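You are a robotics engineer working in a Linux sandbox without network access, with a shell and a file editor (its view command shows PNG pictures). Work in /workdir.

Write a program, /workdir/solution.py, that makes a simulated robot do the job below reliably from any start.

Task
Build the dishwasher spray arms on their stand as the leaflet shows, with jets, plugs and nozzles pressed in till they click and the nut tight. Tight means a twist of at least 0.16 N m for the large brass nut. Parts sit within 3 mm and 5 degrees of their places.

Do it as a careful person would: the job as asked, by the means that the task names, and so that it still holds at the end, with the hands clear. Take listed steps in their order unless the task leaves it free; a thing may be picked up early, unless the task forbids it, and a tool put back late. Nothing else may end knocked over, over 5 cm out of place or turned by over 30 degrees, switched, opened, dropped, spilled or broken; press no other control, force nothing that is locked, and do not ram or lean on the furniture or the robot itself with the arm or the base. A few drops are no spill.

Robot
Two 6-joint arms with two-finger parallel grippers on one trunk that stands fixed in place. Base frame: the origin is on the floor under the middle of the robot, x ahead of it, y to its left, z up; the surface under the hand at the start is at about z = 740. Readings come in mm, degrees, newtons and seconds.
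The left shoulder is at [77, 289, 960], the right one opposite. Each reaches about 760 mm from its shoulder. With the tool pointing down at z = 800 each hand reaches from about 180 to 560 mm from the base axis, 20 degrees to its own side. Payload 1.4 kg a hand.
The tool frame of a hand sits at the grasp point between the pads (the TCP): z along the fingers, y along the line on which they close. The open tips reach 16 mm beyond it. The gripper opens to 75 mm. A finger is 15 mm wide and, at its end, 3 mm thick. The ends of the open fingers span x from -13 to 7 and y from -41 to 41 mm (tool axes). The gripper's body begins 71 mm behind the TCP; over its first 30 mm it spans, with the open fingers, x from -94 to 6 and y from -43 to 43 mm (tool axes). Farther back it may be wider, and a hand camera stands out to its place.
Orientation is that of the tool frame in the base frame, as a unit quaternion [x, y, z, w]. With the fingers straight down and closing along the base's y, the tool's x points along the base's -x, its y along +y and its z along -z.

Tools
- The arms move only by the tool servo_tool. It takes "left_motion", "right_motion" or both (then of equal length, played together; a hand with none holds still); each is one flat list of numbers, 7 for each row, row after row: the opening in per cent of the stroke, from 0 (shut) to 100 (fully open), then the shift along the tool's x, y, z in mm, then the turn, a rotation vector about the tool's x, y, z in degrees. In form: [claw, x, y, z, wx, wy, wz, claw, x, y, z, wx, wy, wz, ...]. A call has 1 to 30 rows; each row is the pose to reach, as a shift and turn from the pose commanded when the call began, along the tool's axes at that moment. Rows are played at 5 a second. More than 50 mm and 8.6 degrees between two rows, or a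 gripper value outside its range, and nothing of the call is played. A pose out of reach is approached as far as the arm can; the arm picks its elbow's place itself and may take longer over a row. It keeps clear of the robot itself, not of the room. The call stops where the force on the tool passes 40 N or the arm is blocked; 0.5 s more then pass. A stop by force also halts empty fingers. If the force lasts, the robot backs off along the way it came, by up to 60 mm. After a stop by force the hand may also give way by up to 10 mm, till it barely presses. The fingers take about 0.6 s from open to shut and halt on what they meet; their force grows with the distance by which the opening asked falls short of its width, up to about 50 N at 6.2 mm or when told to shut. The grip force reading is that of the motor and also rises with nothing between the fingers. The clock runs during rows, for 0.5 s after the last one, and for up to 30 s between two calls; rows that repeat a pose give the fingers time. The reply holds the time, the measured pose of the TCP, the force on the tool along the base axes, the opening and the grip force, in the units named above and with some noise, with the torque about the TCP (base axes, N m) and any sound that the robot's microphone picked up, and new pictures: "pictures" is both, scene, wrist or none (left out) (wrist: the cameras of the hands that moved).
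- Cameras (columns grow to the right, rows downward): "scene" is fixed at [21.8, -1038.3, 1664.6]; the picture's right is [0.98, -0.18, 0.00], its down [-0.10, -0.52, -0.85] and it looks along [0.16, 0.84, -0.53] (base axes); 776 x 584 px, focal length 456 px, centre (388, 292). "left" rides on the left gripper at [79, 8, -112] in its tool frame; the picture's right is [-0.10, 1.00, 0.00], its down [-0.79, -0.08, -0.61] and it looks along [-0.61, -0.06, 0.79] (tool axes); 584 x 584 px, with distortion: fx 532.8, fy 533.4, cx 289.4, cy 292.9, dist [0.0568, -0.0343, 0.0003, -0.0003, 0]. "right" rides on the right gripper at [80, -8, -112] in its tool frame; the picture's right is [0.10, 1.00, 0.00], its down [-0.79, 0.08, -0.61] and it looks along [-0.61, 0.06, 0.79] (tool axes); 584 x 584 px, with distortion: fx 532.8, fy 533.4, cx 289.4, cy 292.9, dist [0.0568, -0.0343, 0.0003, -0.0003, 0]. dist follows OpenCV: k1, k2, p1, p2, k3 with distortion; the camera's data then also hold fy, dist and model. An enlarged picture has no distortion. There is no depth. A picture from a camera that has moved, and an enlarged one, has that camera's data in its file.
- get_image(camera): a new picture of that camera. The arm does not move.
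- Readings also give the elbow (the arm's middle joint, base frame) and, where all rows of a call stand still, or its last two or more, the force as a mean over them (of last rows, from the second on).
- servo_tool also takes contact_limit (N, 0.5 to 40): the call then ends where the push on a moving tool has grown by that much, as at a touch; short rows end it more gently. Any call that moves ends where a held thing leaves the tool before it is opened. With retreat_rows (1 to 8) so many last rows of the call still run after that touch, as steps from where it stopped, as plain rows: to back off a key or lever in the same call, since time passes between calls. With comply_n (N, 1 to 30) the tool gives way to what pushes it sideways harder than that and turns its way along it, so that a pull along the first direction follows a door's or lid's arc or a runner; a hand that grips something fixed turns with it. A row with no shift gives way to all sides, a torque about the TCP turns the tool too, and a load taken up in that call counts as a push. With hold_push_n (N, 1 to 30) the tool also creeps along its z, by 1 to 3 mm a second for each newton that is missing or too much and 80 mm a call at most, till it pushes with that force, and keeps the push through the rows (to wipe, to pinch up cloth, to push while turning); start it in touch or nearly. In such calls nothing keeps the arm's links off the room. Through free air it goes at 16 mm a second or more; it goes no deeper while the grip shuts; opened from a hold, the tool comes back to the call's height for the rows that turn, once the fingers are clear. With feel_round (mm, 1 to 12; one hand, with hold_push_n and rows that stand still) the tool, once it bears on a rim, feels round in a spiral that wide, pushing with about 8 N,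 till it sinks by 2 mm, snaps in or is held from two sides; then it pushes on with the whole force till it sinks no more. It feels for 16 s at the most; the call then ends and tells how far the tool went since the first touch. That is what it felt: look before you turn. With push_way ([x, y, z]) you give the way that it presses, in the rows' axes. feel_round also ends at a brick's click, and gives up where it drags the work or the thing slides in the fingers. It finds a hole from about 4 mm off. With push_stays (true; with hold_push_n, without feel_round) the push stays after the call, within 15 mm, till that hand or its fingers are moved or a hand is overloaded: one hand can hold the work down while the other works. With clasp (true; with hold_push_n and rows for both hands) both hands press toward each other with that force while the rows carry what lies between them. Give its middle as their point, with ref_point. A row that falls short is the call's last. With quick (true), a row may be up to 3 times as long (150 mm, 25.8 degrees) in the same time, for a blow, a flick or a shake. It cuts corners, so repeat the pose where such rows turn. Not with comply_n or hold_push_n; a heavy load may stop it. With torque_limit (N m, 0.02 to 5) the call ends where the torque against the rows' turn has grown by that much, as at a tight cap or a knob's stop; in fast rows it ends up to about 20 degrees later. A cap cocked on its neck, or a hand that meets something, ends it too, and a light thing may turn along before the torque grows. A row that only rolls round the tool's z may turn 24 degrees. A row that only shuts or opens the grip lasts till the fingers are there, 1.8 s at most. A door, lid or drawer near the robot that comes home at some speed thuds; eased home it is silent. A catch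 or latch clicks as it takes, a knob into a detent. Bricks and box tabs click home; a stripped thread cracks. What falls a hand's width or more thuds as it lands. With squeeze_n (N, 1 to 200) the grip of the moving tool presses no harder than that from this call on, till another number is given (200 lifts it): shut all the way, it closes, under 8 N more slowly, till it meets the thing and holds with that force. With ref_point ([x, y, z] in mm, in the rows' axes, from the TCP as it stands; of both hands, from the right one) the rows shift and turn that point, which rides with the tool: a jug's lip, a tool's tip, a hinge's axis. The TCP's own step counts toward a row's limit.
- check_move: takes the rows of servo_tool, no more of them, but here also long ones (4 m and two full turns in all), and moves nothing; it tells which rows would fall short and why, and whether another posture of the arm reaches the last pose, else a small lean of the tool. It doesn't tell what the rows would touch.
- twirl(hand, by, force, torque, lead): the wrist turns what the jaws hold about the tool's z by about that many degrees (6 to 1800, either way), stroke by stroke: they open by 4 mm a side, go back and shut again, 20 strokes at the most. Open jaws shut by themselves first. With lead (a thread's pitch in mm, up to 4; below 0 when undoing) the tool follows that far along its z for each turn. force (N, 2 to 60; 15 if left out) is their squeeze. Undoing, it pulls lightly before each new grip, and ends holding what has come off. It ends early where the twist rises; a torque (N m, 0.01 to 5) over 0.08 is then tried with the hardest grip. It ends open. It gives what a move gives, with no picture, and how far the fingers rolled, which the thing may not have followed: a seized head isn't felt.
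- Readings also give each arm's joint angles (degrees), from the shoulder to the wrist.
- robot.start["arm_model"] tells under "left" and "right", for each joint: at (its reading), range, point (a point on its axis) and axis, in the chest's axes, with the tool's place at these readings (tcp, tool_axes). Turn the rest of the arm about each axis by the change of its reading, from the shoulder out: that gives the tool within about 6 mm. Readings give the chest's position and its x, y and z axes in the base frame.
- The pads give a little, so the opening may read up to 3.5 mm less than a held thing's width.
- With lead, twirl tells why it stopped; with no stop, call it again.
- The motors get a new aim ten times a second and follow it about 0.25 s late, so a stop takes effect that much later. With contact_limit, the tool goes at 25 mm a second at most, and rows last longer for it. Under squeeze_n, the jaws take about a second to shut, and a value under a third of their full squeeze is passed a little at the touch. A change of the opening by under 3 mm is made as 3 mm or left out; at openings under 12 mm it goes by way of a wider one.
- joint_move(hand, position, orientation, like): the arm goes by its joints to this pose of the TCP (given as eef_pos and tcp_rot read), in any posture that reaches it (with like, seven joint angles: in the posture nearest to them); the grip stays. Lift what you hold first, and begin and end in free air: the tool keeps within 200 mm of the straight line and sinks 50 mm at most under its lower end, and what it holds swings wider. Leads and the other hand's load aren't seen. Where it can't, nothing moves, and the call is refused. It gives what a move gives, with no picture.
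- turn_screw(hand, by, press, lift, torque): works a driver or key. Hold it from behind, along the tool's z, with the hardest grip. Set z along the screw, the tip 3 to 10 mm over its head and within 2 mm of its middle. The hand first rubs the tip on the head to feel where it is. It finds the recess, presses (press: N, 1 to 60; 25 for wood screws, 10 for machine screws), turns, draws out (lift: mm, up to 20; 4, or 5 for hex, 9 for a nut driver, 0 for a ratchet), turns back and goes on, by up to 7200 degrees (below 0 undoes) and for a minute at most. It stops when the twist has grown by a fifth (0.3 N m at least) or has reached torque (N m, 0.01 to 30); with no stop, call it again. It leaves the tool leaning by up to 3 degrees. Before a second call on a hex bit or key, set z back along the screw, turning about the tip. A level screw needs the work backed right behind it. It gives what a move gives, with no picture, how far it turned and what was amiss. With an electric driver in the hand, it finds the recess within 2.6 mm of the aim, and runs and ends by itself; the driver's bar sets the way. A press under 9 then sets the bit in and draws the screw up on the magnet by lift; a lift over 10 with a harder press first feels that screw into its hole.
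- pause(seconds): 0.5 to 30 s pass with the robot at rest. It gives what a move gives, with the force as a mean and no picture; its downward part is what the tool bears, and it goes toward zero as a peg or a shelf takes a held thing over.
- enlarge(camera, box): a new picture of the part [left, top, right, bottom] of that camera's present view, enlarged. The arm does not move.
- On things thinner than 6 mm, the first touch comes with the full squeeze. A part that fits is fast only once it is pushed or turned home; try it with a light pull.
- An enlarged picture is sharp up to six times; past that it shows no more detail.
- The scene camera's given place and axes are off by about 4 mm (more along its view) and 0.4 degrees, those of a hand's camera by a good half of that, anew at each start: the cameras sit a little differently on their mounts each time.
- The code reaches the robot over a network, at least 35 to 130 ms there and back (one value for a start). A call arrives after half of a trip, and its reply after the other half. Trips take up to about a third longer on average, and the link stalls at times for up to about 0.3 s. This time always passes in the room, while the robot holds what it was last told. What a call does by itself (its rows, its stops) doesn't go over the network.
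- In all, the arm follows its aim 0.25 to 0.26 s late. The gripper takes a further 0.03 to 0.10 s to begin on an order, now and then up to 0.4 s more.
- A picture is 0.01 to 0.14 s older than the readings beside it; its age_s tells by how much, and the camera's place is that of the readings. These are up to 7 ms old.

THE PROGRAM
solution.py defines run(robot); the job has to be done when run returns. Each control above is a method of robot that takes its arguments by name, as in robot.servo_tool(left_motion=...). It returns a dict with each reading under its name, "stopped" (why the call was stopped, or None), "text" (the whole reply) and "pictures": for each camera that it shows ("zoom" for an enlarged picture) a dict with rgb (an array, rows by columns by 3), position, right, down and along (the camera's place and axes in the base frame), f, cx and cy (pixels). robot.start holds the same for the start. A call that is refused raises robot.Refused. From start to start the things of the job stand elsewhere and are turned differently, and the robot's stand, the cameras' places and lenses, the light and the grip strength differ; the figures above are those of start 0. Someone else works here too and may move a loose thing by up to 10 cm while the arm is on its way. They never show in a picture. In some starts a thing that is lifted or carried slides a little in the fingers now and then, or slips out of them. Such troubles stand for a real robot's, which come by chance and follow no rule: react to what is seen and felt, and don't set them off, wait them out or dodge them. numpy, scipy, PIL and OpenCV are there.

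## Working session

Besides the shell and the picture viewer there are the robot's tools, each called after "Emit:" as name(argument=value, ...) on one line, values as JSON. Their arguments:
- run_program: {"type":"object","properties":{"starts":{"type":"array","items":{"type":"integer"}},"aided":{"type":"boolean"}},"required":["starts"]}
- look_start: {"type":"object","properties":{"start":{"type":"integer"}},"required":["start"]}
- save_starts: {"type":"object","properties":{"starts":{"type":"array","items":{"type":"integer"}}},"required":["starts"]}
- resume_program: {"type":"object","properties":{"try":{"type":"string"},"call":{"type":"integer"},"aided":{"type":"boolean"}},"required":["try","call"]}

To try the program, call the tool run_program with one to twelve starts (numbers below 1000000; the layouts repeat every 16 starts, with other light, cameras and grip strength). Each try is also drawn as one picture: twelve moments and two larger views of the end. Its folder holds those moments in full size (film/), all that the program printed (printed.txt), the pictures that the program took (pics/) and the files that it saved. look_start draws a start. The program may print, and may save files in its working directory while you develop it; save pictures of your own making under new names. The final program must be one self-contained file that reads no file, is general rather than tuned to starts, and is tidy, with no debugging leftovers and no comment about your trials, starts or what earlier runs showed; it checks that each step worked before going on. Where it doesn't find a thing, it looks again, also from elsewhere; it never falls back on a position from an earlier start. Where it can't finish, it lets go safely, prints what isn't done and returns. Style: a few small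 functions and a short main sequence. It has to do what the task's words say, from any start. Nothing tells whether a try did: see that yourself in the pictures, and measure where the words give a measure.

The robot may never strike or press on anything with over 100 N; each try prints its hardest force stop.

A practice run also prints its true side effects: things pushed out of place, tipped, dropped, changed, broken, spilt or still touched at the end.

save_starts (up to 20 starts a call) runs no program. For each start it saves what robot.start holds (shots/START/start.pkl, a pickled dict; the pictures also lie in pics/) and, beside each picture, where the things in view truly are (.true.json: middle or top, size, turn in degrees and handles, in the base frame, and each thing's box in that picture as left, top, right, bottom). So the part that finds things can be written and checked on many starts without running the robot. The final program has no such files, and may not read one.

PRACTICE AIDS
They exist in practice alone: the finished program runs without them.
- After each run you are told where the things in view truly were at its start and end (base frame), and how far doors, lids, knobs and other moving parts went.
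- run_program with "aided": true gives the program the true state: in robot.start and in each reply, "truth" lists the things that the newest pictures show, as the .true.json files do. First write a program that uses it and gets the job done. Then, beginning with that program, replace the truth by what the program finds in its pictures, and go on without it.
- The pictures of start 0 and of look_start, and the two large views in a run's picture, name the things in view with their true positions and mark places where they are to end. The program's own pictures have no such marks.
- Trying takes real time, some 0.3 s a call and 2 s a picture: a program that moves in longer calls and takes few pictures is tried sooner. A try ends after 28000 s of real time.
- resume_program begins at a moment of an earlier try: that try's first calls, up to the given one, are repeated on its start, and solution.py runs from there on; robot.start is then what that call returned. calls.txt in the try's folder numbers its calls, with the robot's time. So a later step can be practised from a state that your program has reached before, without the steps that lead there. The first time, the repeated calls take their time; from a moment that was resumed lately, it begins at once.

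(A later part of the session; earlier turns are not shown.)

```bash
cd /workdir && cat src/b_view.py src/c_fit.py
```

```text
# ---------------------------------------------------------------- pictures

FINGER = np.array([(x, y, z) for x, z, thick in ((7, 14, 3.5), (-4.5, 15, 3.5), (7, -15, 9), (-35, -15, 9))
                   for y in (0, thick)])
FINGER_ROOT = np.array([(x, y, z) for x, z, thick in ((7, -15, 9), (-35, -15, 9), (7, -60, 27), (-80, -60, 27))
                        for y in (0, thick)])
PALM = np.array([(x, y, z) for x in (8, -94) for y in (-90, 90) for z in (-62, -75)])


class View:
    """A picture of a hand's camera, without distortion, and the pose that it was taken from."""

    def __init__(self, hand, picture):
        self.hand, self.opening = hand, hand.opening
        self.rgb = np.ascontiguousarray(picture["rgb"])
        self.focal = np.array([picture["f"], picture.get("fy", picture["f"])])
        self.centre = np.array([picture["cx"], picture["cy"]]) - 0.5
        if "dist" in picture:
            K = np.vstack([np.column_stack([np.diag(self.focal), self.centre]), UP])
            maps = cv2.initUndistortRectifyMap(K, np.array(picture["dist"], float), None, K, self.rgb.shape[1::-1], 5)
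            self.rgb = cv2.remap(self.rgb, *maps, cv2.INTER_LINEAR, borderMode=cv2.BORDER_REPLICATE)
        self.smooth = cv2.GaussianBlur(np.float32(self.rgb), (0, 0), 0.8)
        read = joints_for(hand.origin, camera_pose(picture) @ inverse(hand.given_mount))
        hand.read = hand.read if read is None else read
        self.read = hand.read + hand.bend(hand.read, hand.slack)
        self.locate()
        self.unmask()

    def unmask(self, parts=(FINGER, FINGER_ROOT, PALM)):
        """Marks all of the picture as free but for these parts of the hand."""
        self.free = np.ones(self.rgb.shape[:2], np.uint8)
        for part, side in itertools.product(parts, (-1, 1)):
            self.fill(self.free, carry(self.tool, (part + (0, self.opening / 2, 0)) * (1, side, 1)), 0)

    def locate(self):
        self.tool = self.hand.pose(self.read + self.hand.offsets)
        self.camera = self.tool @ self.hand.mount
        self.eye = self.camera[:3, 3]

    def pixels(self, points):
        local = (points - self.eye) @ self.camera[:3, :3]
        return local[..., :2] / np.maximum(local[..., 2:], 1) * self.focal + self.centre

    def rays(self, pixels):
        xy = (np.asarray(pixels, float) - self.centre) / self.focal
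        return unit(np.concatenate([xy, np.ones_like(xy[..., :1])], -1) @ self.camera[:3, :3].T)

    def on_plane(self, pixels, height, normal=UP):
        rays = self.rays(pixels)
        return self.eye + rays * ((height - self.eye @ normal) / (rays @ normal))[..., None]

    def scale(self, point):
        """Pixels to the millimetre at this point."""
        return self.focal[0] / max((point - self.eye) @ self.camera[:3, 2], 1)

    def trimmed(self, T, points):
        """Points of a long thing, drawn in along its x axis where they would lie behind the camera."""
        slope = T[:3, 0] @ self.camera[:3, 2]
        lacking = np.maximum(30 - (carry(T, points) - self.eye) @ self.camera[:3, 2], 0)
        return points + np.outer(lacking, (1 / slope, 0, 0)) if abs(slope) > 0.3 else points

    def fill(self, image, points, value):
        hull = cv2.convexHull((np.clip(self.pixels(points), -30000, 30000) * 8).astype(np.int32))
        cv2.fillConvexPoly(image, hull, value, shift=3)

    def disc(self, point, radius):
        centre = tuple(int(c) for c in self.pixels(point))
        return cv2.circle(np.zeros_like(self.free), centre, int(self.scale(point) * radius), 1, -1) > 0

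    def hide(self, shape, T, margin=0.6):
        for body in shape.bodies:
            self.fill(self.free, carry(T, self.trimmed(T, body + unit(body - body.mean(0)) * margin)), 0)

    def shows(self, points):
        return sample(self.free, self.pixels(points), cv2.INTER_NEAREST) > 0


def sample(image, pixels, mode=cv2.INTER_LINEAR):
    """The image's values at an array of pixel positions; zero outside the image."""
    shape = pixels.shape[:-1]
    grid = np.float32(pixels).reshape(-1, shape[-1] if shape else 1, 2)
    return cv2.remap(image, grid, None, mode).reshape(shape + image.shape[2:])


# ---------------------------------------------------------------- calibration

def fingertips(views):
    """Where the two open fingertips show, from pictures with different backgrounds."""
    grey = np.median([view.rgb.mean(2) for view in views], axis=0).astype(np.float32)
    view, steps, tips = views[0], np.arange(-30, 30, 0.25), []
    corners = np.array([TIP + (0, side * (view.opening / 2 + 0.9), 0) for side in (-1, 1)])
    for guess in view.pixels(carry(view.tool, corners)):
        window = sample(grey, guess + np.dstack(np.meshgrid(steps, steps)))
        dark = window < (np.median(window[:60]) + np.percentile(window[-30:], 10)) / 2
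        labels = cv2.connectedComponents(dark.astype(np.uint8))[1]
        rows, columns = np.nonzero(labels == np.bincount(labels[-1], dark[-1]).argmax())
        tips.append(guess + (steps[columns[rows < rows.min() + 12]].mean(), steps[rows.min()]))
    return corners, (np.array(tips) - view.centre) / view.focal


def shared_features(views):
    """For pairs of pictures, the pixels at which they show the same spots of one flat thing."""
    sift, pairs = cv2.SIFT_create(1200), []
    found = [sift.detectAndCompute(view.rgb, cv2.erode(view.free, np.ones((15, 15)))) for view in views]
    for i, j in itertools.combinations(range(len(views)), 2):
        if min(len(found[i][0]), len(found[j][0])) < 30:
            continue
        matches = [a for a, b in cv2.BFMatcher().knnMatch(found[i][1], found[j][1], 2) if a.distance < 0.75 * b.distance]
        if len(matches) >= 25:
            a = np.array([found[i][0][m.queryIdx].pt for m in matches]) - 0.25
            b = np.array([found[j][0][m.trainIdx].pt for m in matches]) - 0.25
            good = np.nonzero(cv2.findHomography(a, b, cv2.RANSAC, 1.2)[1].ravel())[0]
            if len(good) >= 25:
                good = good[::len(good) // 25]
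                pairs.append((views[i], a[good], views[j], b[good]))
    return pairs


def calibrate(hands, views):
    """Fits the joints' offsets and the cameras' mounts to pictures of the leaflet.

    Gives the leaflet's plane (distance, normal) and the spots seen on it; None if too little of it shows.
    """
    tips = [fingertips([view for view in views if view.hand is hand]) for hand in hands]
    pairs = shared_features(views)
    if any(sum(hand in (a.hand, b.hand) for a, _, b, _ in pairs) < 4 for hand in hands):
        return None
    spread = np.r_[np.array([0.3, 0.3, 0.45, 2.8, 1.3, 2.3]) * DEG, 1.3, 1.8, 2.8, np.array([0.17, 0.12, 0.1]) * DEG, 1, 2, 1]
    middles = [joints_for(hand.origin, pose((430, 220 * hand.side, 800)) @ leaning(0, 0)) for hand in hands]

    def plane(x):
        normal = (turn(2, x[1] * 0.1) @ turn(1, 0.5 + x[0] * 0.1))[:3, 0]
        return normal @ (760, 100, 850) + x[2] * 50, normal

    def errors(x):
        out = [x[3:]]
        for hand, values, q, (corners, seen) in zip(hands, x[3:].reshape(-1, 15) * spread, middles, tips):
            hand.offsets, hand.mount = values[:6], hand.given_mount @ twist(values[6:12])
            drift = hand.pose(q + hand.offsets + hand.bend(q, 0)) - hand.pose(q)
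            hand.base = hand.origin - drift[:3, 3] + (1, 0, 1) + values[12:]
            local = carry(inverse(hand.mount), corners)
            out.append((local[:, :2] / local[:, 2:] - seen).ravel() * 800)
        for view in views:
            view.locate()
        weight = np.sqrt(2.5 / len(pairs))
        return np.concatenate(out + [weight * (b.pixels(a.on_plane(at_a, *plane(x))) - at_b).ravel()
                                     for a, at_a, b, at_b in pairs])

    x = solve_squares(errors, np.zeros(3 + 15 * len(hands)), 10)
    pairs = [(a, at_a, b, at_b) for a, at_a, b, at_b in pairs
             if np.median(norm(b.pixels(a.on_plane(at_a, *plane(x))) - at_b)) < 12]
    x = solve_squares(errors, x, 2)
    return plane(x), np.vstack([a.on_plane(at_a, *plane(x)) for a, at_a, _, _ in pairs])
# ---------------------------------------------------------------- things in pictures

def circle(radius, height, x=0.0, count=36):
    angles = np.arange(count) * 2 * np.pi / count
    return np.column_stack([x + radius * np.cos(angles), radius * np.sin(angles), np.full(count, float(height))])


def turned(*profile):
    return np.vstack([circle(radius, height) for radius, height in profile])


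def block(x, y, low, high, middle=0.0):
    return np.array(list(itertools.product((-x, x), (middle - y, middle + y), (low, high))), float)


def solid(body):
    """A body as a box or a cylinder: (inverse pose, half sizes, radius of the upright edges)."""
    low, high = body.min(0), body.max(0)
    rounding = 0 if len(body) == 8 else (high - low)[0] / 2
    return pose(-(low + high) / 2), (high - low) / 2 - (rounding, rounding, 0), rounding


class Shape:
    """A thing's looks: convex bodies, of which the first `coloured` have its colour, and rims.

    A rim is a loop of points, whether it faces up or down, and "hole" if it is darker inside.
    """

    def __init__(self, name, colour, bodies, rims=(), coloured=9, width=None, holes=(), weight=0.0):
        self.name, self.colour, self.bodies, self.rims, self.holes = name, colour, bodies, list(rims), holes
        self.coloured, self.weight = coloured if colour else 0, weight
        self.cloud = np.vstack(bodies)
        self.radius = norm(self.cloud[:, :2]).max()
        self.bottom, self.top = self.cloud[:, 2].min(), self.cloud[:, 2].max()
        self.width = width or 2 * self.radius
        self.solids = [solid(body) for body in bodies]


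COLOURS = {"blue": (218, 26, 0.2), "red": (4, 12, 0.3), "warm": (42, 26, 0.42), "yellow": (52, 18, 0.36),
           "orange": (26, 20, 0.3), "brass": (48, 17, 0.3), "green": (128, 36, 0.13), "teal": (185, 28, 0.12)}


def tint(rgb, colour):
    """How well pixels match a colour (hue, its tolerance, least saturation), from 0 to 1."""
    hue, tolerance, least = COLOURS[colour]
    hsv = cv2.cvtColor(np.float32(rgb) + 2, cv2.COLOR_RGB2HSV)
    off = abs((hsv[..., 0] - hue + 180) % 360 - 180)
    saturation = hsv[..., 1] * hsv[..., 2] / (hsv[..., 2] + 8)
    return np.clip(0.5 + np.minimum((saturation / least - 1) * 2, (1 - off / tolerance) * 2), 0, 1)


def edge_points(view, shape, T):
    """Points (in the thing's frame) of the edges that should show, their outward normals, and their kinds."""
    hulls = [body[cv2.convexHull(np.float32(view.pixels(carry(T, body))), returnPoints=False).ravel()]
             for body in (view.trimmed(T, body) for body in shape.bodies)]
    eye, scale = carry(inverse(T), view.eye), view.scale(T[:3, 3])
    loops = [(hull, 0, "outline" if i < shape.coloured else "any") for i, hull in enumerate(hulls)]
    loops += [rim for rim in shape.rims if rim[1] * unit(eye - rim[0].mean(0))[2] > 0.12]
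    points, normals, kinds = [], [], []
    for loop, facing, kind in loops:
        loop = view.trimmed(T, np.vstack([loop, loop[:1]]))
        corners = view.pixels(carry(T, loop))
        sides = np.diff(corners, axis=0)
        way = np.r_[0, np.cumsum(norm(sides))]
        stops = np.linspace(0, way[-1], int(np.clip(way[-1] / max(scale, 3), 10, 900)), endpoint=False) + 1e-3
        spots = np.column_stack([np.interp(stops, way, c) for c in loop.T])
        pixels = view.pixels(carry(T, spots))
        outward = unit(sides[np.searchsorted(way, stops) - 1] @ [[0, -1], [1, 0]])
        outward *= np.sign(np.sum(outward * (pixels - pixels.mean(0))))
        shown = np.nonzero(sample(view.free, pixels, cv2.INTER_NEAREST))[0]
        spots, pixels, outward = (values[shown[::len(shown) // 120 + 1]] for values in (spots, pixels, outward))
        seen = np.ones(len(spots), bool)
        for hull, body in zip(hulls, shape.bodies):
            above = (body[:, 2].min() + body[:, 2].max()) / 2 - loop[:, 2].mean()
            if len(spots) and (facing * above > 0 if facing else above > -11):
                polygon = np.float32(view.pixels(carry(T, hull)))
                seen &= [cv2.pointPolygonTest(polygon, tuple(p), False) < 0 for p in pixels + outward * (1 + 0.2 * scale)]
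        points.append(spots[seen])
        normals.append(outward[seen])
        kinds += [kind] * seen.sum()
    return np.vstack(points), np.vstack(normals), np.array(kinds)


def find_edges(view, pixels, normals, kinds, colour, reach, least):
    """How far off along its normal each edge really is, and how clear it is (nan where it is hidden)."""
    step = max(reach / 12, 0.5)
    offsets = np.arange(-15, 16) * step
    grid = pixels[:, None] + normals[:, None] * offsets[:, None]
    along = normals[:, None, ::-1] * (1, -1) * max(step, 1)
    strip = np.mean([sample(view.smooth, grid + along * k) for k in (-2, -1, 0, 1, 2)], axis=0)
    free = sample(view.free, grid, cv2.INTER_NEAREST) > 0
    slope = (strip[:, 4:] + strip[:, 3:-1] - strip[:, 1:-3] - strip[:, :-4]) / 2
    strength = norm(slope)
    gate = np.where((kinds == "hole")[:, None], slope.sum(2) > 0, 1.0)
    if colour:
        match = np.pad(tint(strip, colour), ((0, 0), (2, 2)), "edge")
        gate = np.where((kinds == "outline")[:, None], np.clip(match[:, :-8] - match[:, 8:], least, 1), gate)
    peak = (strength[:, 1:-1] >= strength[:, :-2]) & (strength[:, 1:-1] > strength[:, 2:])
    clear = (gate * strength / (strength + 25))[:, 1:-1] * peak * (free[:, :-6] & free[:, 6:])
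    index = np.argmax(clear * np.exp(-0.7 * (offsets[3:-3] / reach) ** 2), axis=1)
    rows = np.arange(len(index))
    a, b, c = (strength[rows, index + k] for k in range(3))
    shift = offsets[3:-3][index] + step * np.clip(0.5 * (c - a) / np.maximum(2 * b - a - c, 1e-6), -0.5, 0.5)
    return shift, np.where(free[:, 12] & free[:, 18], clear[rows, index], np.nan)


def clearness(view, shape, T, reach):
    """How clearly there are edges within this reach of where a pose puts them."""
    points, normals, kinds = edge_points(view, shape, T)
    if len(points) < 8:
        return 0
    _, clear = find_edges(view, view.pixels(carry(T, points)), normals, kinds, shape.colour, reach * view.scale(T[:3, 3]), 0)
    return np.nansum(clear) / (np.isfinite(clear).sum() + 30)


def fit(views, shape, T, prior, reaches=(3, 2, 1, 0.6, 0.4)):
    """Moves a pose till the thing's edges lie on those of the pictures.

    `prior` gives further errors for a pose. Returns the pose and the share of the edges that were found.
    """
    score = 0
    for reach in reaches:
        found = []
        for view in views:
            points, normals, kinds = edge_points(view, shape, T)
            if len(points) < 8:
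                return T, 0.0
            pixels, scale = view.pixels(carry(T, points)), view.scale(T[:3, 3])
            shift, clear = find_edges(view, pixels, normals, kinds, shape.colour, max(reach * scale, 2),
                                      0.6 if reach < 1 else 0.25 if reach < 2 else 0)
            use = clear > 0.15
            noise = np.hypot(0.2 * reach * scale, 0.5)
            found.append((view, points[use], normals[use] / noise, (pixels + normals * shift[:, None])[use],
                          clear[use], np.isfinite(clear).sum()))

        def misses(T):
            return np.concatenate([np.sum((view.pixels(carry(T, points)) - pixels) * normals, 1)
                                   for view, points, normals, pixels, _, _ in found])

        clear = np.concatenate([f[4] for f in found])
        if len(clear) < 8:
            return T, 0.0
        for robust in (0.2, 1, 1):
            weights = np.sqrt(clear / (1 + robust * misses(T) ** 2))
            errors = np.array([np.r_[misses(S) * weights, prior(S)] for S in [T] + [T @ nudge for nudge in NUDGES]])
            J = (errors[1:] - errors[0]).T / 1e-3
            T = T @ twist(-np.linalg.solve(J.T @ J + np.diag([0.01] * 3 + [1] * 3), J.T @ errors[0]))
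        score = np.sum(np.minimum(clear * 2.5, 1) * np.exp(-0.25 * misses(T) ** 2)) / max(sum(f[5] for f in found), 25)
    return T, score


def seek(view, shape, T, reach, prior):
    """Like fit, but first tries all shifts across the line of sight, up to this reach."""
    points, normals, _ = edge_points(view, shape, T)
    if len(points) < 8:
        return T, 0.0
    step, steps = reach / 24, np.arange(-24, 25)
    axes = frame(view.eye, T[:3, 3] - view.eye)[:3, :2]
    shifts = np.dstack(np.meshgrid(steps, steps)).reshape(-1, 2) * step @ axes.T
    pixels = view.pixels(carry(T, points) + shifts[:, None])
    blur = max(step * view.scale(T[:3, 3]) * 0.8, 1)
    image = cv2.GaussianBlur(view.smooth, (0, 0), blur) * blur / 3
    across, down = (sample(cv2.Sobel(image, -1, *order), pixels) for order in ((1, 0), (0, 1)))
    a, b = normals[:, :1], normals[:, 1:]
    strength = np.maximum(norm(across * a + down * b) - norm(down * a - across * b), 0) * sample(view.free, pixels, cv2.INTER_NEAREST)
    total = np.float32(np.mean(strength / (strength + 14), axis=1)).reshape(len(steps), -1)
    peaks = (total * (total == cv2.dilate(total, np.ones((5, 5))))).ravel()
    fits = [fit([view], shape, pose(shifts[i]) @ T, prior, (max(3 * step, 1.2), 1, 0.6, 0.4, 0.3))
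            for i in np.argsort(-peaks)[:3] if peaks[i] >= 0.75 * peaks.max()]
    return max(fits, key=best_fit)


def near(T0, shift, tilt, axes=np.eye(3)):
    """A prior that keeps a pose near T0, with these spreads (mm, degrees) along the given axes."""
    def errors(T):
        R = T[:3, :3] @ T0[:3, :3].T
        spin = np.array([R[2, 1] - R[1, 2], R[0, 2] - R[2, 0], R[1, 0] - R[0, 1]]) / 2
        return np.r_[(T[:3, 3] - T0[:3, 3]) @ axes / shift, spin @ axes / DEG / tilt]
    return errors


def colour_mask(view, colour):
    return (tint(view.smooth, colour) > 0.5) & (view.free > 0)


def recognise(view, shape, point):
    """The pose of a small part that lies about here, whichever way up, and how well it fits."""
    if not shape.colour:
        starts = [pose(point) @ turn(axis, tilt * DEG) for axis, tilt in ((0, 0), (0, 18), (0, -18), (1, 18), (1, -18))]
        return max((fit([view], shape, T, near(T, (5, 5, 4), (9, 9, 9))) for T in starts), key=best_fit)
    small, free = (cv2.resize(np.float32(image), None, None, 0.25, 0.25, cv2.INTER_AREA) for image in (view.smooth, view.free))
    colour = tint(small, shape.colour) * np.clip(small.max(2) / 60 - 0.6, 0, 1) * free
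    reach = int((shape.radius + 14) * view.scale(point) / 4)

    def contrast(T, window):
        """How much more colour there is within the outline than around it, at best, and the pose for that."""
        inside = np.zeros((2 * reach + 1,) * 2, np.float32)
        for body in shape.bodies:
            corners = (view.pixels(carry(T, body)) - view.pixels(T[:3, 3])) / 4 + reach
            cv2.fillConvexPoly(inside, cv2.convexHull(np.int32(corners * 8)), 1, shift=3)
        around = cv2.dilate(inside, np.ones((9, 9))) - inside
        answer = cv2.filter2D(colour, -1, inside / inside.sum() - 0.8 * around / around.sum(), borderType=cv2.BORDER_CONSTANT)
        _, best, _, pixel = cv2.minMaxLoc(answer * view.disc(T[:3, 3], window)[2::4, 2::4])
        return pose(view.on_plane(np.array(pixel) * 4 + 1.5, T[2, 3]), T[:3, :3]), max(best, 0)

    starts = [contrast(pose(point) @ turn(2, yaw * DEG) @ turn(1, tilt * DEG), 18)
              for tilt, yaws in ((0, [0]), (180, [0]), (90, range(0, 360, 24)), (60, range(0, 360, 40))) for yaw in yaws]
    starts = [T for T, answer in starts[:2] + sorted(starts[2:], key=best_fit)[-5:] if answer > 0.25]
    rough = [fit([view], shape, T, near(T, (3, 3, 4), (15, 15, 15)), (2, 1.4, 1)) for T in starts]
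    fits = [fit([view], shape, T, near(T, (3, 3, 4), (15, 15, 15)), (1, 0.6, 0.4)) for T, _ in sorted(rough, key=best_fit)[-3:]]
    fits = [(T, score * contrast(T, 0.6)[1] ** 0.5 * (0.8 if shape is NUT and T[2, 2] < 0 else 1)) for T, score in fits]
    return max(fits, key=best_fit, default=(pose(point), 0))


def best_fit(found):
    return found[1]


NUDGES = [twist(v) for v in np.eye(6) * 1e-3]


def push_fit(name, colour, head, stem, length, mark):
    bodies = [turned((head, -6), (head, 4), (head - 1.5, 6)),
              turned((stem, -6), (stem, -4.7 - length), (stem - 1, -6 - length))]
    rims = [(circle(head - 1.48, 6), 1, "any"), (circle(head, -6), -1, "any"), (circle(stem - 1, -6 - length), -1, "any")]
    return Shape(name, colour, bodies, rims + [(circle(mark, 6.2), 1, "any")] * (mark > 0))


def sleeve(name, colour, radius, half):
    body = turned((radius - 0.4, -half), (radius, 0.4 - half), (radius, half - 0.4), (radius - 0.4, half))
    rims = [(circle(r, way * z), way, "any") for r, z in ((7.5, half - 1), (radius - 0.3, half)) for way in (-1, 1)]
    return Shape(name, colour, [body], rims)


def spray_arm(name, colour, length, width, half, hub, weight, holes):
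    """Holes are (place along the bar, radius, the part that belongs there)."""
    holes = [(way * x, radius, part) for x, radius, part in holes for way in (-1, 1)]
    face = half - 4
    rims = [(circle(radius, face, x), 1, "hole") for x, radius, _ in holes]
    rims += [(circle(hub, half), 1, "any"), (circle(9, half), 1, "hole"),
             (block(length / 2, width / 2, face, face)[[0, 2, 6, 4]], 1, "any")]
    bodies = [block(length / 2, width / 2, -half, face), turned((hub, -half), (hub, half))]
    return Shape(name, colour, bodies, rims, 1, 2 * hub, [(np.array([x, 0, face]), part) for x, _, part in holes], weight)


def filled(arm, hole, part):
    """The looks of a spray arm with one more part in it."""
    rims = [(loop + hole + UP * 6, 1, kind) for loop, facing, kind in part.rims if facing > 0]
    return Shape(arm.name, arm.colour, arm.bodies + [part.bodies[0] + hole + UP * 6], arm.rims + rims, 1, arm.width,
                 [entry for entry in arm.holes if entry[0][0] != hole[0]])


def board(name, bars):
    """Bars are (place across the board, length, the holes' radius, the holes' places)."""
    rims = [(circle(radius, 20, x) + (0, y, 0), 1, "hole") for y, _, radius, places in bars for x in places]
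    bodies = [block(100, 95, 0, 8)] + [block(length / 2, 12, 8, 20, y) for y, length, _, _ in bars]
    return Shape(name, None, bodies, rims + [(body[[1, 3, 7, 5]], 1, "any") for body in bodies])


JET = push_fit("blue jet", "blue", 7.93, 3.97, 9, 2.96)
PLUG = push_fit("red plug", "red", 10.91, 5.95, 9, 0)
NOZZLE = push_fit("yellow nozzle", "yellow", 6.94, 2.98, 8, 1.48)
SPACER = sleeve("orange spacer", "orange", 13.97, 15)
RING = sleeve("white ring", None, 17.97, 5)
NUT = Shape("brass nut", "brass", [turned((15.6, -3.45), (15.6, 7.5)), turned((11.45, -7.5), (11.45, -3.45))],
            [(circle(5.32, 7.5), 1, "hole"), (circle(15.5, 7.5), 1, "any")], width=32)
SPINDLE = Shape("spindle", None, [turned((6.93, 40), (6.93, 127.2)), turned((6.93, 127.2), (4.5, 129.6)),
                                  turned((3.8, 129.6), (3.8, 144), (3, 145))], [(circle(3, 145), 1, "any")])
STAND = Shape("stand", "teal", [turned((77.7, 0), (77.7, 12), (75.7, 14)), turned((20, 20), (20, 40)), *SPINDLE.bodies],
              [(circle(20, 40), 1, "any"), (circle(26, 14.5), 1, "any")], 1)
WASH_ARM = spray_arm("steel wash arm", None, 300, 34, 11, 20, 2.3,
                     [(42, 4.4, JET), (74, 4.4, JET), (106, 4.4, JET), (136, 6.3, PLUG)])
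RINSE_ARM = spray_arm("green rinse arm", "green", 270, 22, 8, 16, 0.6, [(60, 3.5, NOZZLE), (120, 3.5, NOZZLE)])
JET_BOARD = board("jet board", [(-59, 82, 6.8, (-25, 25)), (1, 122, 4.8, (-45, 0, 45)), (61, 122, 4.8, (-45, 0, 45))])
NOZZLE_BOARD = board("nozzle board", [(61, 166, 3.7, (-67.5, -22.5, 22.5, 67.5))])
REST = Shape("arm rest", None, [block(155, 50, 0, 8)] + [block(3, 48, 8, 14) + (x, 0, 0) for x in (-90, 90)])
PUSH_FITS = (JET, PLUG, NOZZLE)
PARTS = (*PUSH_FITS, SPACER, NUT, RING)
```

```bash
cd /workdir && cat src/d_world.py src/e_find.py src/f_bench.py
```

```text
# ---------------------------------------------------------------- keeping clear of things

class Thing:
    def __init__(self, shape, T):
        self.shape, self.T, self.view = shape, T, None

    @property
    def place(self):
        return self.T[:3, 3]

    def top_at(self, points):
        """The height of the thing's top over these points; zero beside it."""
        heights, local = np.zeros(len(points)), carry(inverse(self.T), points)
        for to_solid, half, rounding in self.shape.solids:
            inside = norm(np.maximum(abs(carry(to_solid, local)) - half, 0)[:, :2]) <= rounding
            heights = np.maximum(heights, inside * (self.place[2] - to_solid[2, 3] + half[2]))
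        return heights

    def balls(self):
        """Balls (x, y, z, radius) that stand for the thing while it is carried."""
        radius = (self.shape.top - self.shape.bottom) / 2
        if self.shape.holes:
            return np.array([(x, 0, 0, radius + 4) for x in np.arange(-1, 1.01, 0.125) * self.shape.radius])
        return np.array([(0, 0, self.shape.bottom + radius, max(radius, self.shape.radius))])


FINGER_BALLS = np.array([(x, thick / 2, z, thick / 2) for z, thick, count in (
    (14.5, 3, 3), (9, 4, 4), (3, 5, 4), (-5, 7, 5), (-15, 10, 5), (-28, 16, 5), (-43, 22, 4), (-58, 28, 4))
    for x in np.linspace(z - 20.5 + thick * 0.7, 7 - thick / 2, count)])
BODY_BALLS = np.array([(x, y, -83, 16) for x in (-82, -57, -32, -7) for y in (-31, -10, 10, 31)]
                      + [(x, y, -122, 32) for x in (-70, -20) for y in (-22, 22)] + [(-44, 0, -166, 45), (35, 0, -125, 24)])
WAYS_OUT = unit([way for way in itertools.product((-1, 0, 1), (-1, 0, 1), (0, 1)) if any(way)])


def held_balls(load):
    balls = load.balls()
    return np.column_stack([carry(load.T, balls[:, :3]), balls[:, 3]])


def hand_balls(hand, gap, load=None):
    balls = [(FINGER_BALLS + (0, gap / 2, 0, 0)) * (1, side, 1, 1) for side in (-1, 1)]
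    balls += [BODY_BALLS, [(84, 8 * hand.side, -118, 26)]]
    return np.vstack(balls + ([held_balls(load)] if load else []))


class Room:
    """The distances between a hand and some things, the table among them."""

    def __init__(self, things, hand, gap=None, load=None):
        self.hand, self.balls = hand, hand_balls(hand, hand.gap if gap is None else gap, load)
        solids = [(to_solid @ inverse(thing.T), *rest) for thing in things for to_solid, *rest in thing.shape.solids]
        self.poses, self.halves, self.roundings = (np.array(column) for column in zip(*solids))
        self.spans = norm(self.halves) + self.roundings

    def gaps(self, q):
        frames = links(self.hand.base, q)
        elbow, wrist = frames[2][:3, 3], frames[3][:3, 3]
        points = np.vstack([carry(frames[6], self.balls[:, :3]), wrist, 0.7 * wrist + 0.3 * elbow, 0.4 * wrist + 0.6 * elbow])
        middle = carry(frames[6], (0, 0, -60))
        near = norm(self.poses[:, :3, :3] @ middle + self.poses[:, :3, 3]) < self.spans + 260
        poses = self.poses[near]
        local = abs(poses[:, :3, :3] @ points.T + poses[:, :3, 3:]) - self.halves[near, :, None]
        side = np.hypot(*np.maximum(local[:, :2], 0).transpose(1, 0, 2)) - self.roundings[near, None]
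        distance = np.hypot(np.maximum(side, 0), np.maximum(local[:, 2], 0)) + np.minimum(np.maximum(side, local[:, 2]), 0)
        return (distance - np.r_[self.balls[:, 3], 45, 45, 45]).min(1)

    def clearance(self, *path):
        return min(self.gaps(q).min() for q in path)

    def cost(self, T, heights=(0, 18, 45), least=0.0):
        """How awkward it is for the tool to come straight down to this pose."""
        path = []
        for height in heights:
            path.append(self.hand.solve(up(T, height), 3 * DEG))
            if path[-1] is None:
                return np.inf
        crowding = 0
        for q in path:
            gaps = self.gaps(q)
            if gaps.min() < least:
                return np.inf
            crowding = max(crowding, np.sum(np.exp(-gaps / 2)))
        return crowding + max(self.hand.strain(q) for q in path)

    def escape(self, q, margin):
        """A path on which the hand gets clear of what is near it."""
        path = [q]
        while len(path) < 12 and self.clearance(path[-1]) < margin:
            steps = [(way[2], self.hand.solve(pose(way * 10) @ self.hand.pose(path[-1]), -2 * DEG)) for way in WAYS_OUT]
            steps = [(-min(self.clearance(q), margin + 4) - 2 * rise, q) for rise, q in steps if q is not None]
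            if not steps:
                break
            path.append(min(steps, key=cheapest)[1])
        return path

    def route(self, start, goal, margin=14):
        """A path between two postures that goes up as far as it must."""
        hand, leaving, coming = self.hand, self.escape(start, margin + 3), self.escape(goal, margin + 3)[::-1]
        start, goal = leaving[-1], coming[0]
        margin = min(margin, self.clearance(start, goal) - 1.5)

        def clear(a, b):
            tools = [hand.pose(q) for q in (a, b)]
            count = int(max(norm(tools[0][:3, 3] - tools[1][:3, 3]) / 18, abs(a - b).max() / (5 * DEG))) + 1
            return all(self.clearance(q) > margin for q in np.linspace(a, b, count + 1)[1:])

        def raised(q):
            T, back = hand.pose(q), -heading(q[0])
            lifts = [hand.solve(pose(UP * up + back * out) @ T)
                     for up, out in ((30, 0), (60, 0), (50, 40), (100, 30), (100, 90), (150, 90), (60, 140), (190, 170))]
            lifts += [q - np.eye(6)[1] * angle * DEG for angle in (10, 25)]
            return [q] + [lift for lift in lifts if lift is not None and clear(q, lift)]

        pairs = [(start, goal)] if clear(start, goal) else itertools.product(raised(start), raised(goal))
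        for a, b in sorted(pairs, key=lambda pair: abs(np.diff([start, *pair, goal], axis=0)).max(1).sum()):
            if clear(a, b):
                rising = [] if a is start else hand.sweep(a, start, 25)[:-2]
                across = hand.sweep(goal, a) if b is goal else hand.sweep(b, a)[:-2] + hand.sweep(goal, b, 25)
                return leaving[1:] + rising + across + coming[1:]
        raise Trouble(f"the {hand.name} arm finds no clear way")


def slab(name, T, x, y, low, high):
    return Thing(Shape(name, None, [block(x, y, low, high)]), T)


# ---------------------------------------------------------------- finding things

def patches(mask):
    """The middle (pixels), the area and the longer side of each connected patch of a mask."""
    _, _, stats, middles = cv2.connectedComponentsWithStats(np.uint8(mask))
    return middles[1:], stats[1:, 4], stats[1:, 2:4].max(1, initial=0)


def holes_seen(view):
    grey = view.smooth.mean(2)
    middles, areas, sides = patches((grey < 0.62 * cv2.morphologyEx(grey, cv2.MORPH_CLOSE, np.ones((27, 27)))) * view.free)
    return middles[(areas > 12) & (sides < 26) & (areas > 0.3 * sides ** 2)]


def circles_seen(view, radii, height, least):
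    """The places on a level plane around which edges run at all of these radii, with their clearness."""
    steps = np.arange(-260.0, 260)
    spots = np.dstack([*np.meshgrid(steps, steps), np.zeros((520, 520))]) + view.on_plane(view.centre - (0, 60), height)
    pixels = view.pixels(spots)
    image, free = sample(view.smooth, pixels), cv2.erode(sample(view.free, pixels, cv2.INTER_NEAREST), np.ones((7, 7)))
    slope = cv2.Sobel(image, -1, 1, 0) + 1j * cv2.Sobel(image, -1, 0, 1)
    edges = np.sum(slope ** 2, 2) / (np.sum(abs(slope) ** 2, 2) + 500) * free
    answers = []
    for radius in radii:
        offsets = np.arange(-int(radius) - 3, int(radius) + 4)
        offsets = offsets + 1j * offsets[:, None]
        band = np.exp(-(abs(offsets) - radius) ** 2)
        kernel = band / band.sum() * np.exp(2j * np.angle(offsets))
        answers.append(sum(cv2.filter2D(np.float32(part(edges)), -1, np.float32(part(kernel))) for part in (np.real, np.imag)))
    clearness = np.min(answers, axis=0)
    peaks = (clearness > least) & (clearness == cv2.dilate(clearness, np.ones((25, 25))))
    return list(zip(clearness[peaks], spots[peaks]))


def matches(clouds, pattern, yaws):
    """Level poses at which a pattern of points best covers some clouds of points on the table."""
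    corner, score = np.array([-80, -900]), 0
    for cloud in clouds:
        counts = np.histogram2d(*((cloud[:, :2] - corner) / 2.5).T, (450, 720), ((-0.5, 449.5), (-0.5, 719.5)))[0]
        score += cv2.dilate(np.float32(counts > 0), np.ones((3, 3)))
    score, found = cv2.GaussianBlur(np.sqrt(score), (0, 0), 1), []
    for yaw in yaws:
        total = sum(score[i:i + 290, j:j + 560] for i, j in np.rint(carry(turn(2, yaw), pattern)[:, :2] / 2.5 + 80).astype(int))
        cell = np.unravel_index(total.argmax(), total.shape)
        found.append((-total.max(), pose(flat(corner + 2.5 * np.add(cell, 80))) @ turn(2, yaw)))
    found.sort(key=cheapest)
    best = []
    for total, T in found:
        if total < 0.75 * found[0][0] and all(norm((T - S)[:3, 3]) > 15 or T[:3, 0] @ S[:3, 0] < 0.9 for S in best):
            best.append(T)
    return best[:4]


def guesses(views, shape, height, unclaimed):
    """Level poses that a large thing may have, and the points of it that a picture should show."""
    if shape is STAND:
        found = [found for view in views for found in circles_seen(view, [76.5], height + 13, 0.12)]
        found = [spot for _, spot in sorted(found, key=cheapest, reverse=True) if unclaimed(spot[None])]
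        return [pose(flat(spot)) for spot in found[:4]], circle(70, 14)
    pattern = np.array([loop.mean(0) for loop, _, kind in shape.rims if kind == "hole" and norm(loop[0] - loop.mean(0)) < 8])
    clouds = [view.on_plane(holes_seen(view), height + pattern[0, 2]) for view in views]
    if shape.colour:
        green = [view.on_plane(np.argwhere(colour_mask(view, shape.colour))[::7, ::-1], height + 4) for view in views]
        green = np.vstack(green + [np.zeros((1, 3))])
        clouds = [cloud[norm(cloud[:, None] - green[::len(green) // 3000 + 1]).min(1) < 12] for cloud in clouds]
    yaws = np.arange(0, 180 if shape.holes else 360, 1.5) * DEG
    return matches([cloud[unclaimed(cloud)] for cloud in clouds], pattern, yaws), pattern


def find_fixture(views, shape, height, unclaimed):
    """The pose of a large thing whose origin lies about at this height, and how well it fits."""
    poses, pattern = guesses(views, shape, height, unclaimed)
    fits = []
    for T in poses:
        T = pose(UP * height) @ T
        best = sorted(views, key=lambda view: -view.shows(carry(T, pattern)).sum() * view.scale(T[:3, 3]))[:3]
        best = [view for view in best if view.shows(carry(T, pattern)).mean() > 0.3]
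        for roll in (0, 28, -28) if shape is RINSE_ARM else (0,):
            start = T @ pose((0, roll / 14, -abs(roll) / 6)) @ turn(0, roll * DEG)
            prior = near(start, (8, 8, 1.5 if shape.holes else 0.1), (12, 1, 3) if shape is RINSE_ARM else (0.1, 0.1, 3), T[:3, :3])
            fits.append(fit(best, shape, start, prior, (5, 2.5, 1.5)) if best else (T, 0))
    return max(fits, key=best_fit, default=(None, 0))


def parts_seen(view):
    """The places of what looks like a small part in a picture, each with the shapes that it may have."""
    found = [([RING], spot - UP * 5) for _, spot in circles_seen(view, [18, 8.5], TABLE + 14, 0.33)
             if np.percentile(sample(view.smooth, view.pixels(spot + circle(13, 0))).min(1), 12) > 105]
    for colour, most, shapes in (("red", 1000, [PLUG]), ("blue", 600, [JET]), ("warm", 1700, [NOZZLE, SPACER, NUT])):
        mask = cv2.morphologyEx(np.uint8(colour_mask(view, colour)), cv2.MORPH_CLOSE, np.ones((5, 5)))
        for middle, area, side in zip(*patches(mask)):
            spot = view.on_plane(middle, TABLE + 13)
            if 80 < area / view.scale(spot) ** 2 < most and side / view.scale(spot) < 62:
                found.append((shapes, spot))
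    return [(shapes, spot) for shapes, spot in found[::-1]
            if 200 < spot[0] < 760 and abs(spot[1]) < 640 and view.shows(spot + circle(13, 0)).mean() > 0.85]


# ---------------------------------------------------------------- looking about

LARGE = {STAND: 0, RINSE_ARM: 22, WASH_ARM: 25, JET_BOARD: 0, NOZZLE_BOARD: 0}      # heights over the table
LOOKOUTS = [np.array([x, y * side, TABLE]) for side in (-1, 1)
            for x, y in ((560, 70), (340, 70), (340, 270), (380, 450), (560, 440), (580, 270))]


class Bench:
    """The two hands and what is known of the things on the table."""

    def __init__(self, robot):
        self.hands = [Hand(robot, name) for name in ("left", "right")]
        self.table = slab("table", pose((600, 0, TABLE)), 900, 900, -40, 0)
        self.leaflet = self.stand = None
        self.things = [self.table]
        self.built = []             # the things that are on the spindle
        self.last_seen = {}         # for each shape, where one went missing

    def loose(self, *shapes):
        return [thing for thing in self.things if thing.shape in shapes and thing not in self.built]

    def arms(self):
        return self.built[1:4:2]

    def forget(self, thing):
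        self.things.remove(thing)
        self.last_seen[thing.shape] = flat(thing.place) + UP * TABLE

    def floor(self, points):
        """The height of what a small part would lie on at these points."""
        under = [self.table] + self.loose(STAND, JET_BOARD, NOZZLE_BOARD, REST)
        return np.max([thing.top_at(points) for thing in under], axis=0)

    def room(self, hand, *skip, gap=None):
        return Room([thing for thing in self.things if thing not in skip], hand, gap, hand.load)

    def park(self, hand):
        q = np.array([45 * hand.side, -14, 32, 62, 0, 0]) * DEG
        if abs(q - hand.q).max() > 5 * DEG:
            hand.follow(self.room(hand).route(hand.q, q))

    def travel(self, hand, q, gap=None):
        """Moves one hand to a posture, with the other one out of its way; sets its opening where there is room."""
        if q is None:
            raise Trouble(f"the {hand.name} arm cannot reach that far")
        self.park(self.hands[hand.side > 0])
        if gap not in (None, hand.gap):
            for _ in range(3):
                if min(self.room(hand, gap=passing).clearance(hand.q) for passing in np.linspace(hand.gap, gap, 4)) < 6:
                    hand.withdraw()
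            hand.gap = gap
        hand.follow(self.room(hand).route(hand.q, q))

    def sight(self, point, distance, aside):
        """A picture from above a point, with the hand turned by about `aside` from straight ahead."""
        ways = []
        for hand in self.hands:
            spot, gap = carry(hand.mount @ turn(0, 0.2), UP * distance), hand.gap if hand.load else STROKE
            bias = 2 * (hand.side * point[1] < 0) + (0 if not hand.load else 20 if hand.load.shape.holes else -2.5)
            for azimuth, lean in itertools.product(np.arange(-90, 91, 22.5) * DEG, np.arange(-35, 46, 10) * DEG):
                q = hand.solve(placed(leaning(bearing(point - hand.base) + azimuth, lean), spot, point), 4 * DEG)
                if q is not None:
                    ways.append((bias + hand.strain(q) + lean + 0.4 * abs(azimuth - aside * hand.side), hand, q, gap))
        for _, hand, q, gap in sorted(ways, key=cheapest):
            if self.room(hand, gap=gap).clearance(q) > 15:
                self.travel(hand, q, gap)
                return hand.picture()
        raise Trouble("no place was found to look from")

    def unclaimed(self, points):
        """Which of these points lie neither behind the leaflet nor on the stand or a spray arm."""
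        local = carry(inverse(self.leaflet.T), points)
        free = (local[:, 2] < -10) | (abs(local[:, 1]) > 260)
        for thing in self.loose(WASH_ARM, RINSE_ARM):
            free &= thing.top_at(points) == 0
        return free

    def hide_known(self, view, margin):
        for thing in self.loose(*PARTS, WASH_ARM, RINSE_ARM) + self.built:
            if view.scale(thing.place) < 40:
                view.hide(thing.shape, thing.T, margin)

    def scan(self, point, aside):
        """Looks down on a point from high up, and notes the small parts that are not yet known."""
        view = self.sight(point, 370, aside)
        keep(view, 'sweep')  #D
        for shapes, spot in parts_seen(view):
            self.hide_known(view, 3)
            if view.shows(spot[None])[0] and self.unclaimed(spot[None])[0]:
                self.identify(view.hand, shapes, spot)
        view.unmask()
        return view

    def identify(self, hand, shapes, spot):
        """Takes a close look at a spot, and notes the parts of these shapes that lie there."""
        view = hand.close_up(spot + circle(37, 0))
        for _ in range(1 if RING in shapes else 3):
            self.hide_known(view, 1.2)
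            T, score, shape = max(((*recognise(view, shape, spot), shape) for shape in shapes), key=best_fit)
            if score: note('identify', shape.name, T[:3, 3], T[:3, 2], score); show(view, (shape, T), text='%s %.2f' % (shape.name[-6:], score))  #D
            if score < (0.42 if shape.colour else 0.55):
                return
            part = Thing(shape, T @ turn(0, np.pi) if shape in (RING, SPACER) and T[2, 2] < 0 else T)
            part.view = view
            self.things.append(part)

    def anchor(self):
        """Puts the parts that were just seen where their pictures show them on the table or a board."""
        for part in self.loose(*PARTS):
            view, part.view = part.view, None
            if view is None:
                continue
            ray, floor = part.place - view.eye, self.floor(part.place[None])[0]
            drop = floor - carry(part.T, part.shape.cloud)[:, 2].min()
            if abs(drop) > 15:
                self.things.remove(part)
            part.T = pose(ray / ray[2] * drop * (abs(drop) < 5)) @ part.T
            for board in self.loose(JET_BOARD, NOZZLE_BOARD):
                T, score = fit([view], board.shape, board.T, near(board.T, (0.5, 0.5, 0.01), (0.003,) * 3), (3.5, 2, 1))
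                if score > 0.3:
                    part.T = board.T @ inverse(T) @ part.T
                    note('anchor', part.shape.name, part.place, drop, (board.T - T)[:3, 3], score)  #D

    def locate(self, shape, views):
        """Notes a large thing if these pictures show it."""
        T, score = find_fixture(views, shape, TABLE + LARGE[shape], self.unclaimed)
        note('locate', shape.name, None if T is None else T[:3, 3], score)  #D
        if score > 0.25:
            self.things.append(Thing(shape, T))

    def survey(self):
        """Finds the things of the job."""
        self.things.append(unknown := slab("not yet seen", self.table.T, 900, 900, 0, 155))
        views = []
        for aside in (1.3, -1.3, 0):
            views += [self.scan(point, aside) for point in LOOKOUTS]
            for shape in LARGE:
                if not self.loose(shape):
                    self.locate(shape, views)
            if all(self.loose(shape) for shape in LARGE):
                break
        self.things.remove(unknown)
        for shape in (STAND, WASH_ARM, RINSE_ARM):
            if not self.loose(shape):
                raise Trouble(f"the {shape.name} was not found")
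        self.stand, steel, green = (self.loose(shape)[0] for shape in (STAND, WASH_ARM, RINSE_ARM))
        self.things.append(Thing(REST, steel.T @ pose((0, 30 * np.sign(carry(inverse(steel.T), green.place)[1]), -25))))
        self.anchor()

    def search(self, shape):
        """The loose things of this shape; if none is known, looks about till one is found."""
        places, views = [(point, aside) for aside in (-1.3, 0, 1.3) for point in LOOKOUTS], []
        if shape in self.last_seen:
            lost = self.last_seen[shape]
            places[:12] = sorted(places[:12], key=lambda place: norm(place[0] - lost))
            places[:0] = [(lost, 1.0), (lost, -1.0)]
        elif shape.colour in ("blue", "red"):
            places[:12] = places[11::-1]
        for point, aside in places:
            if self.loose(shape):
                break
            try:
                views.append(self.scan(point, aside))
            except Trouble:
                continue
            if shape in LARGE:
                self.locate(shape, views[-3:])
            self.anchor()
        if not self.loose(shape):
            raise Trouble(f"no {shape.name} was found")
        return self.loose(shape)


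def leaflet_postures(hand, target):
    """Postures, high over the table, that show the leaflet with every joint at many angles."""
    postures = []
    for x, y, z, roll in ((300, 60, 1120, 0), (330, 260, 1100, 75), (420, 160, 1030, -40), (330, -20, 1020, -80),
                          (430, 10, 1120, 45), (360, 330, 1000, 0), (260, 160, 1060, 100), (400, 230, 1150, -90)):
        eye = np.array([x, y * hand.side, z])
        level = frame(eye, target - eye, np.cross(UP, target - eye))
        rolled = (hand.solve(level @ turn(2, roll * hand.side * share * DEG) @ turn(0, -0.17) @ inverse(hand.mount), 2 * DEG)
                  for share in (1, 0.8, 0.6, 0.3))
        postures += [q for q in rolled if q is not None and hand.pose(q)[2, 3] > 915][:1]
    return sorted(postures, key=lambda q: q[5])


def find_leaflet(bench):
    """Looks at the leaflet from many sides, which also calibrates the arms and their cameras."""
    views = []
    for y in (110, -120, 300):
        for hand in bench.hands:
            bench.park(bench.hands[hand.side > 0])
            for q in leaflet_postures(hand, np.array([760, y, 860])):
                hand.follow(hand.sweep(q))
                views.append(hand.picture())
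        if found := calibrate(bench.hands, views):
            (_, normal), spots = found
            bench.leaflet = slab("leaflet", frame(np.median(spots, 0), normal, UP), 190, 260, -3, 20)
            bench.things.append(bench.leaflet)
            return
    raise Trouble("the leaflet was not found")
```

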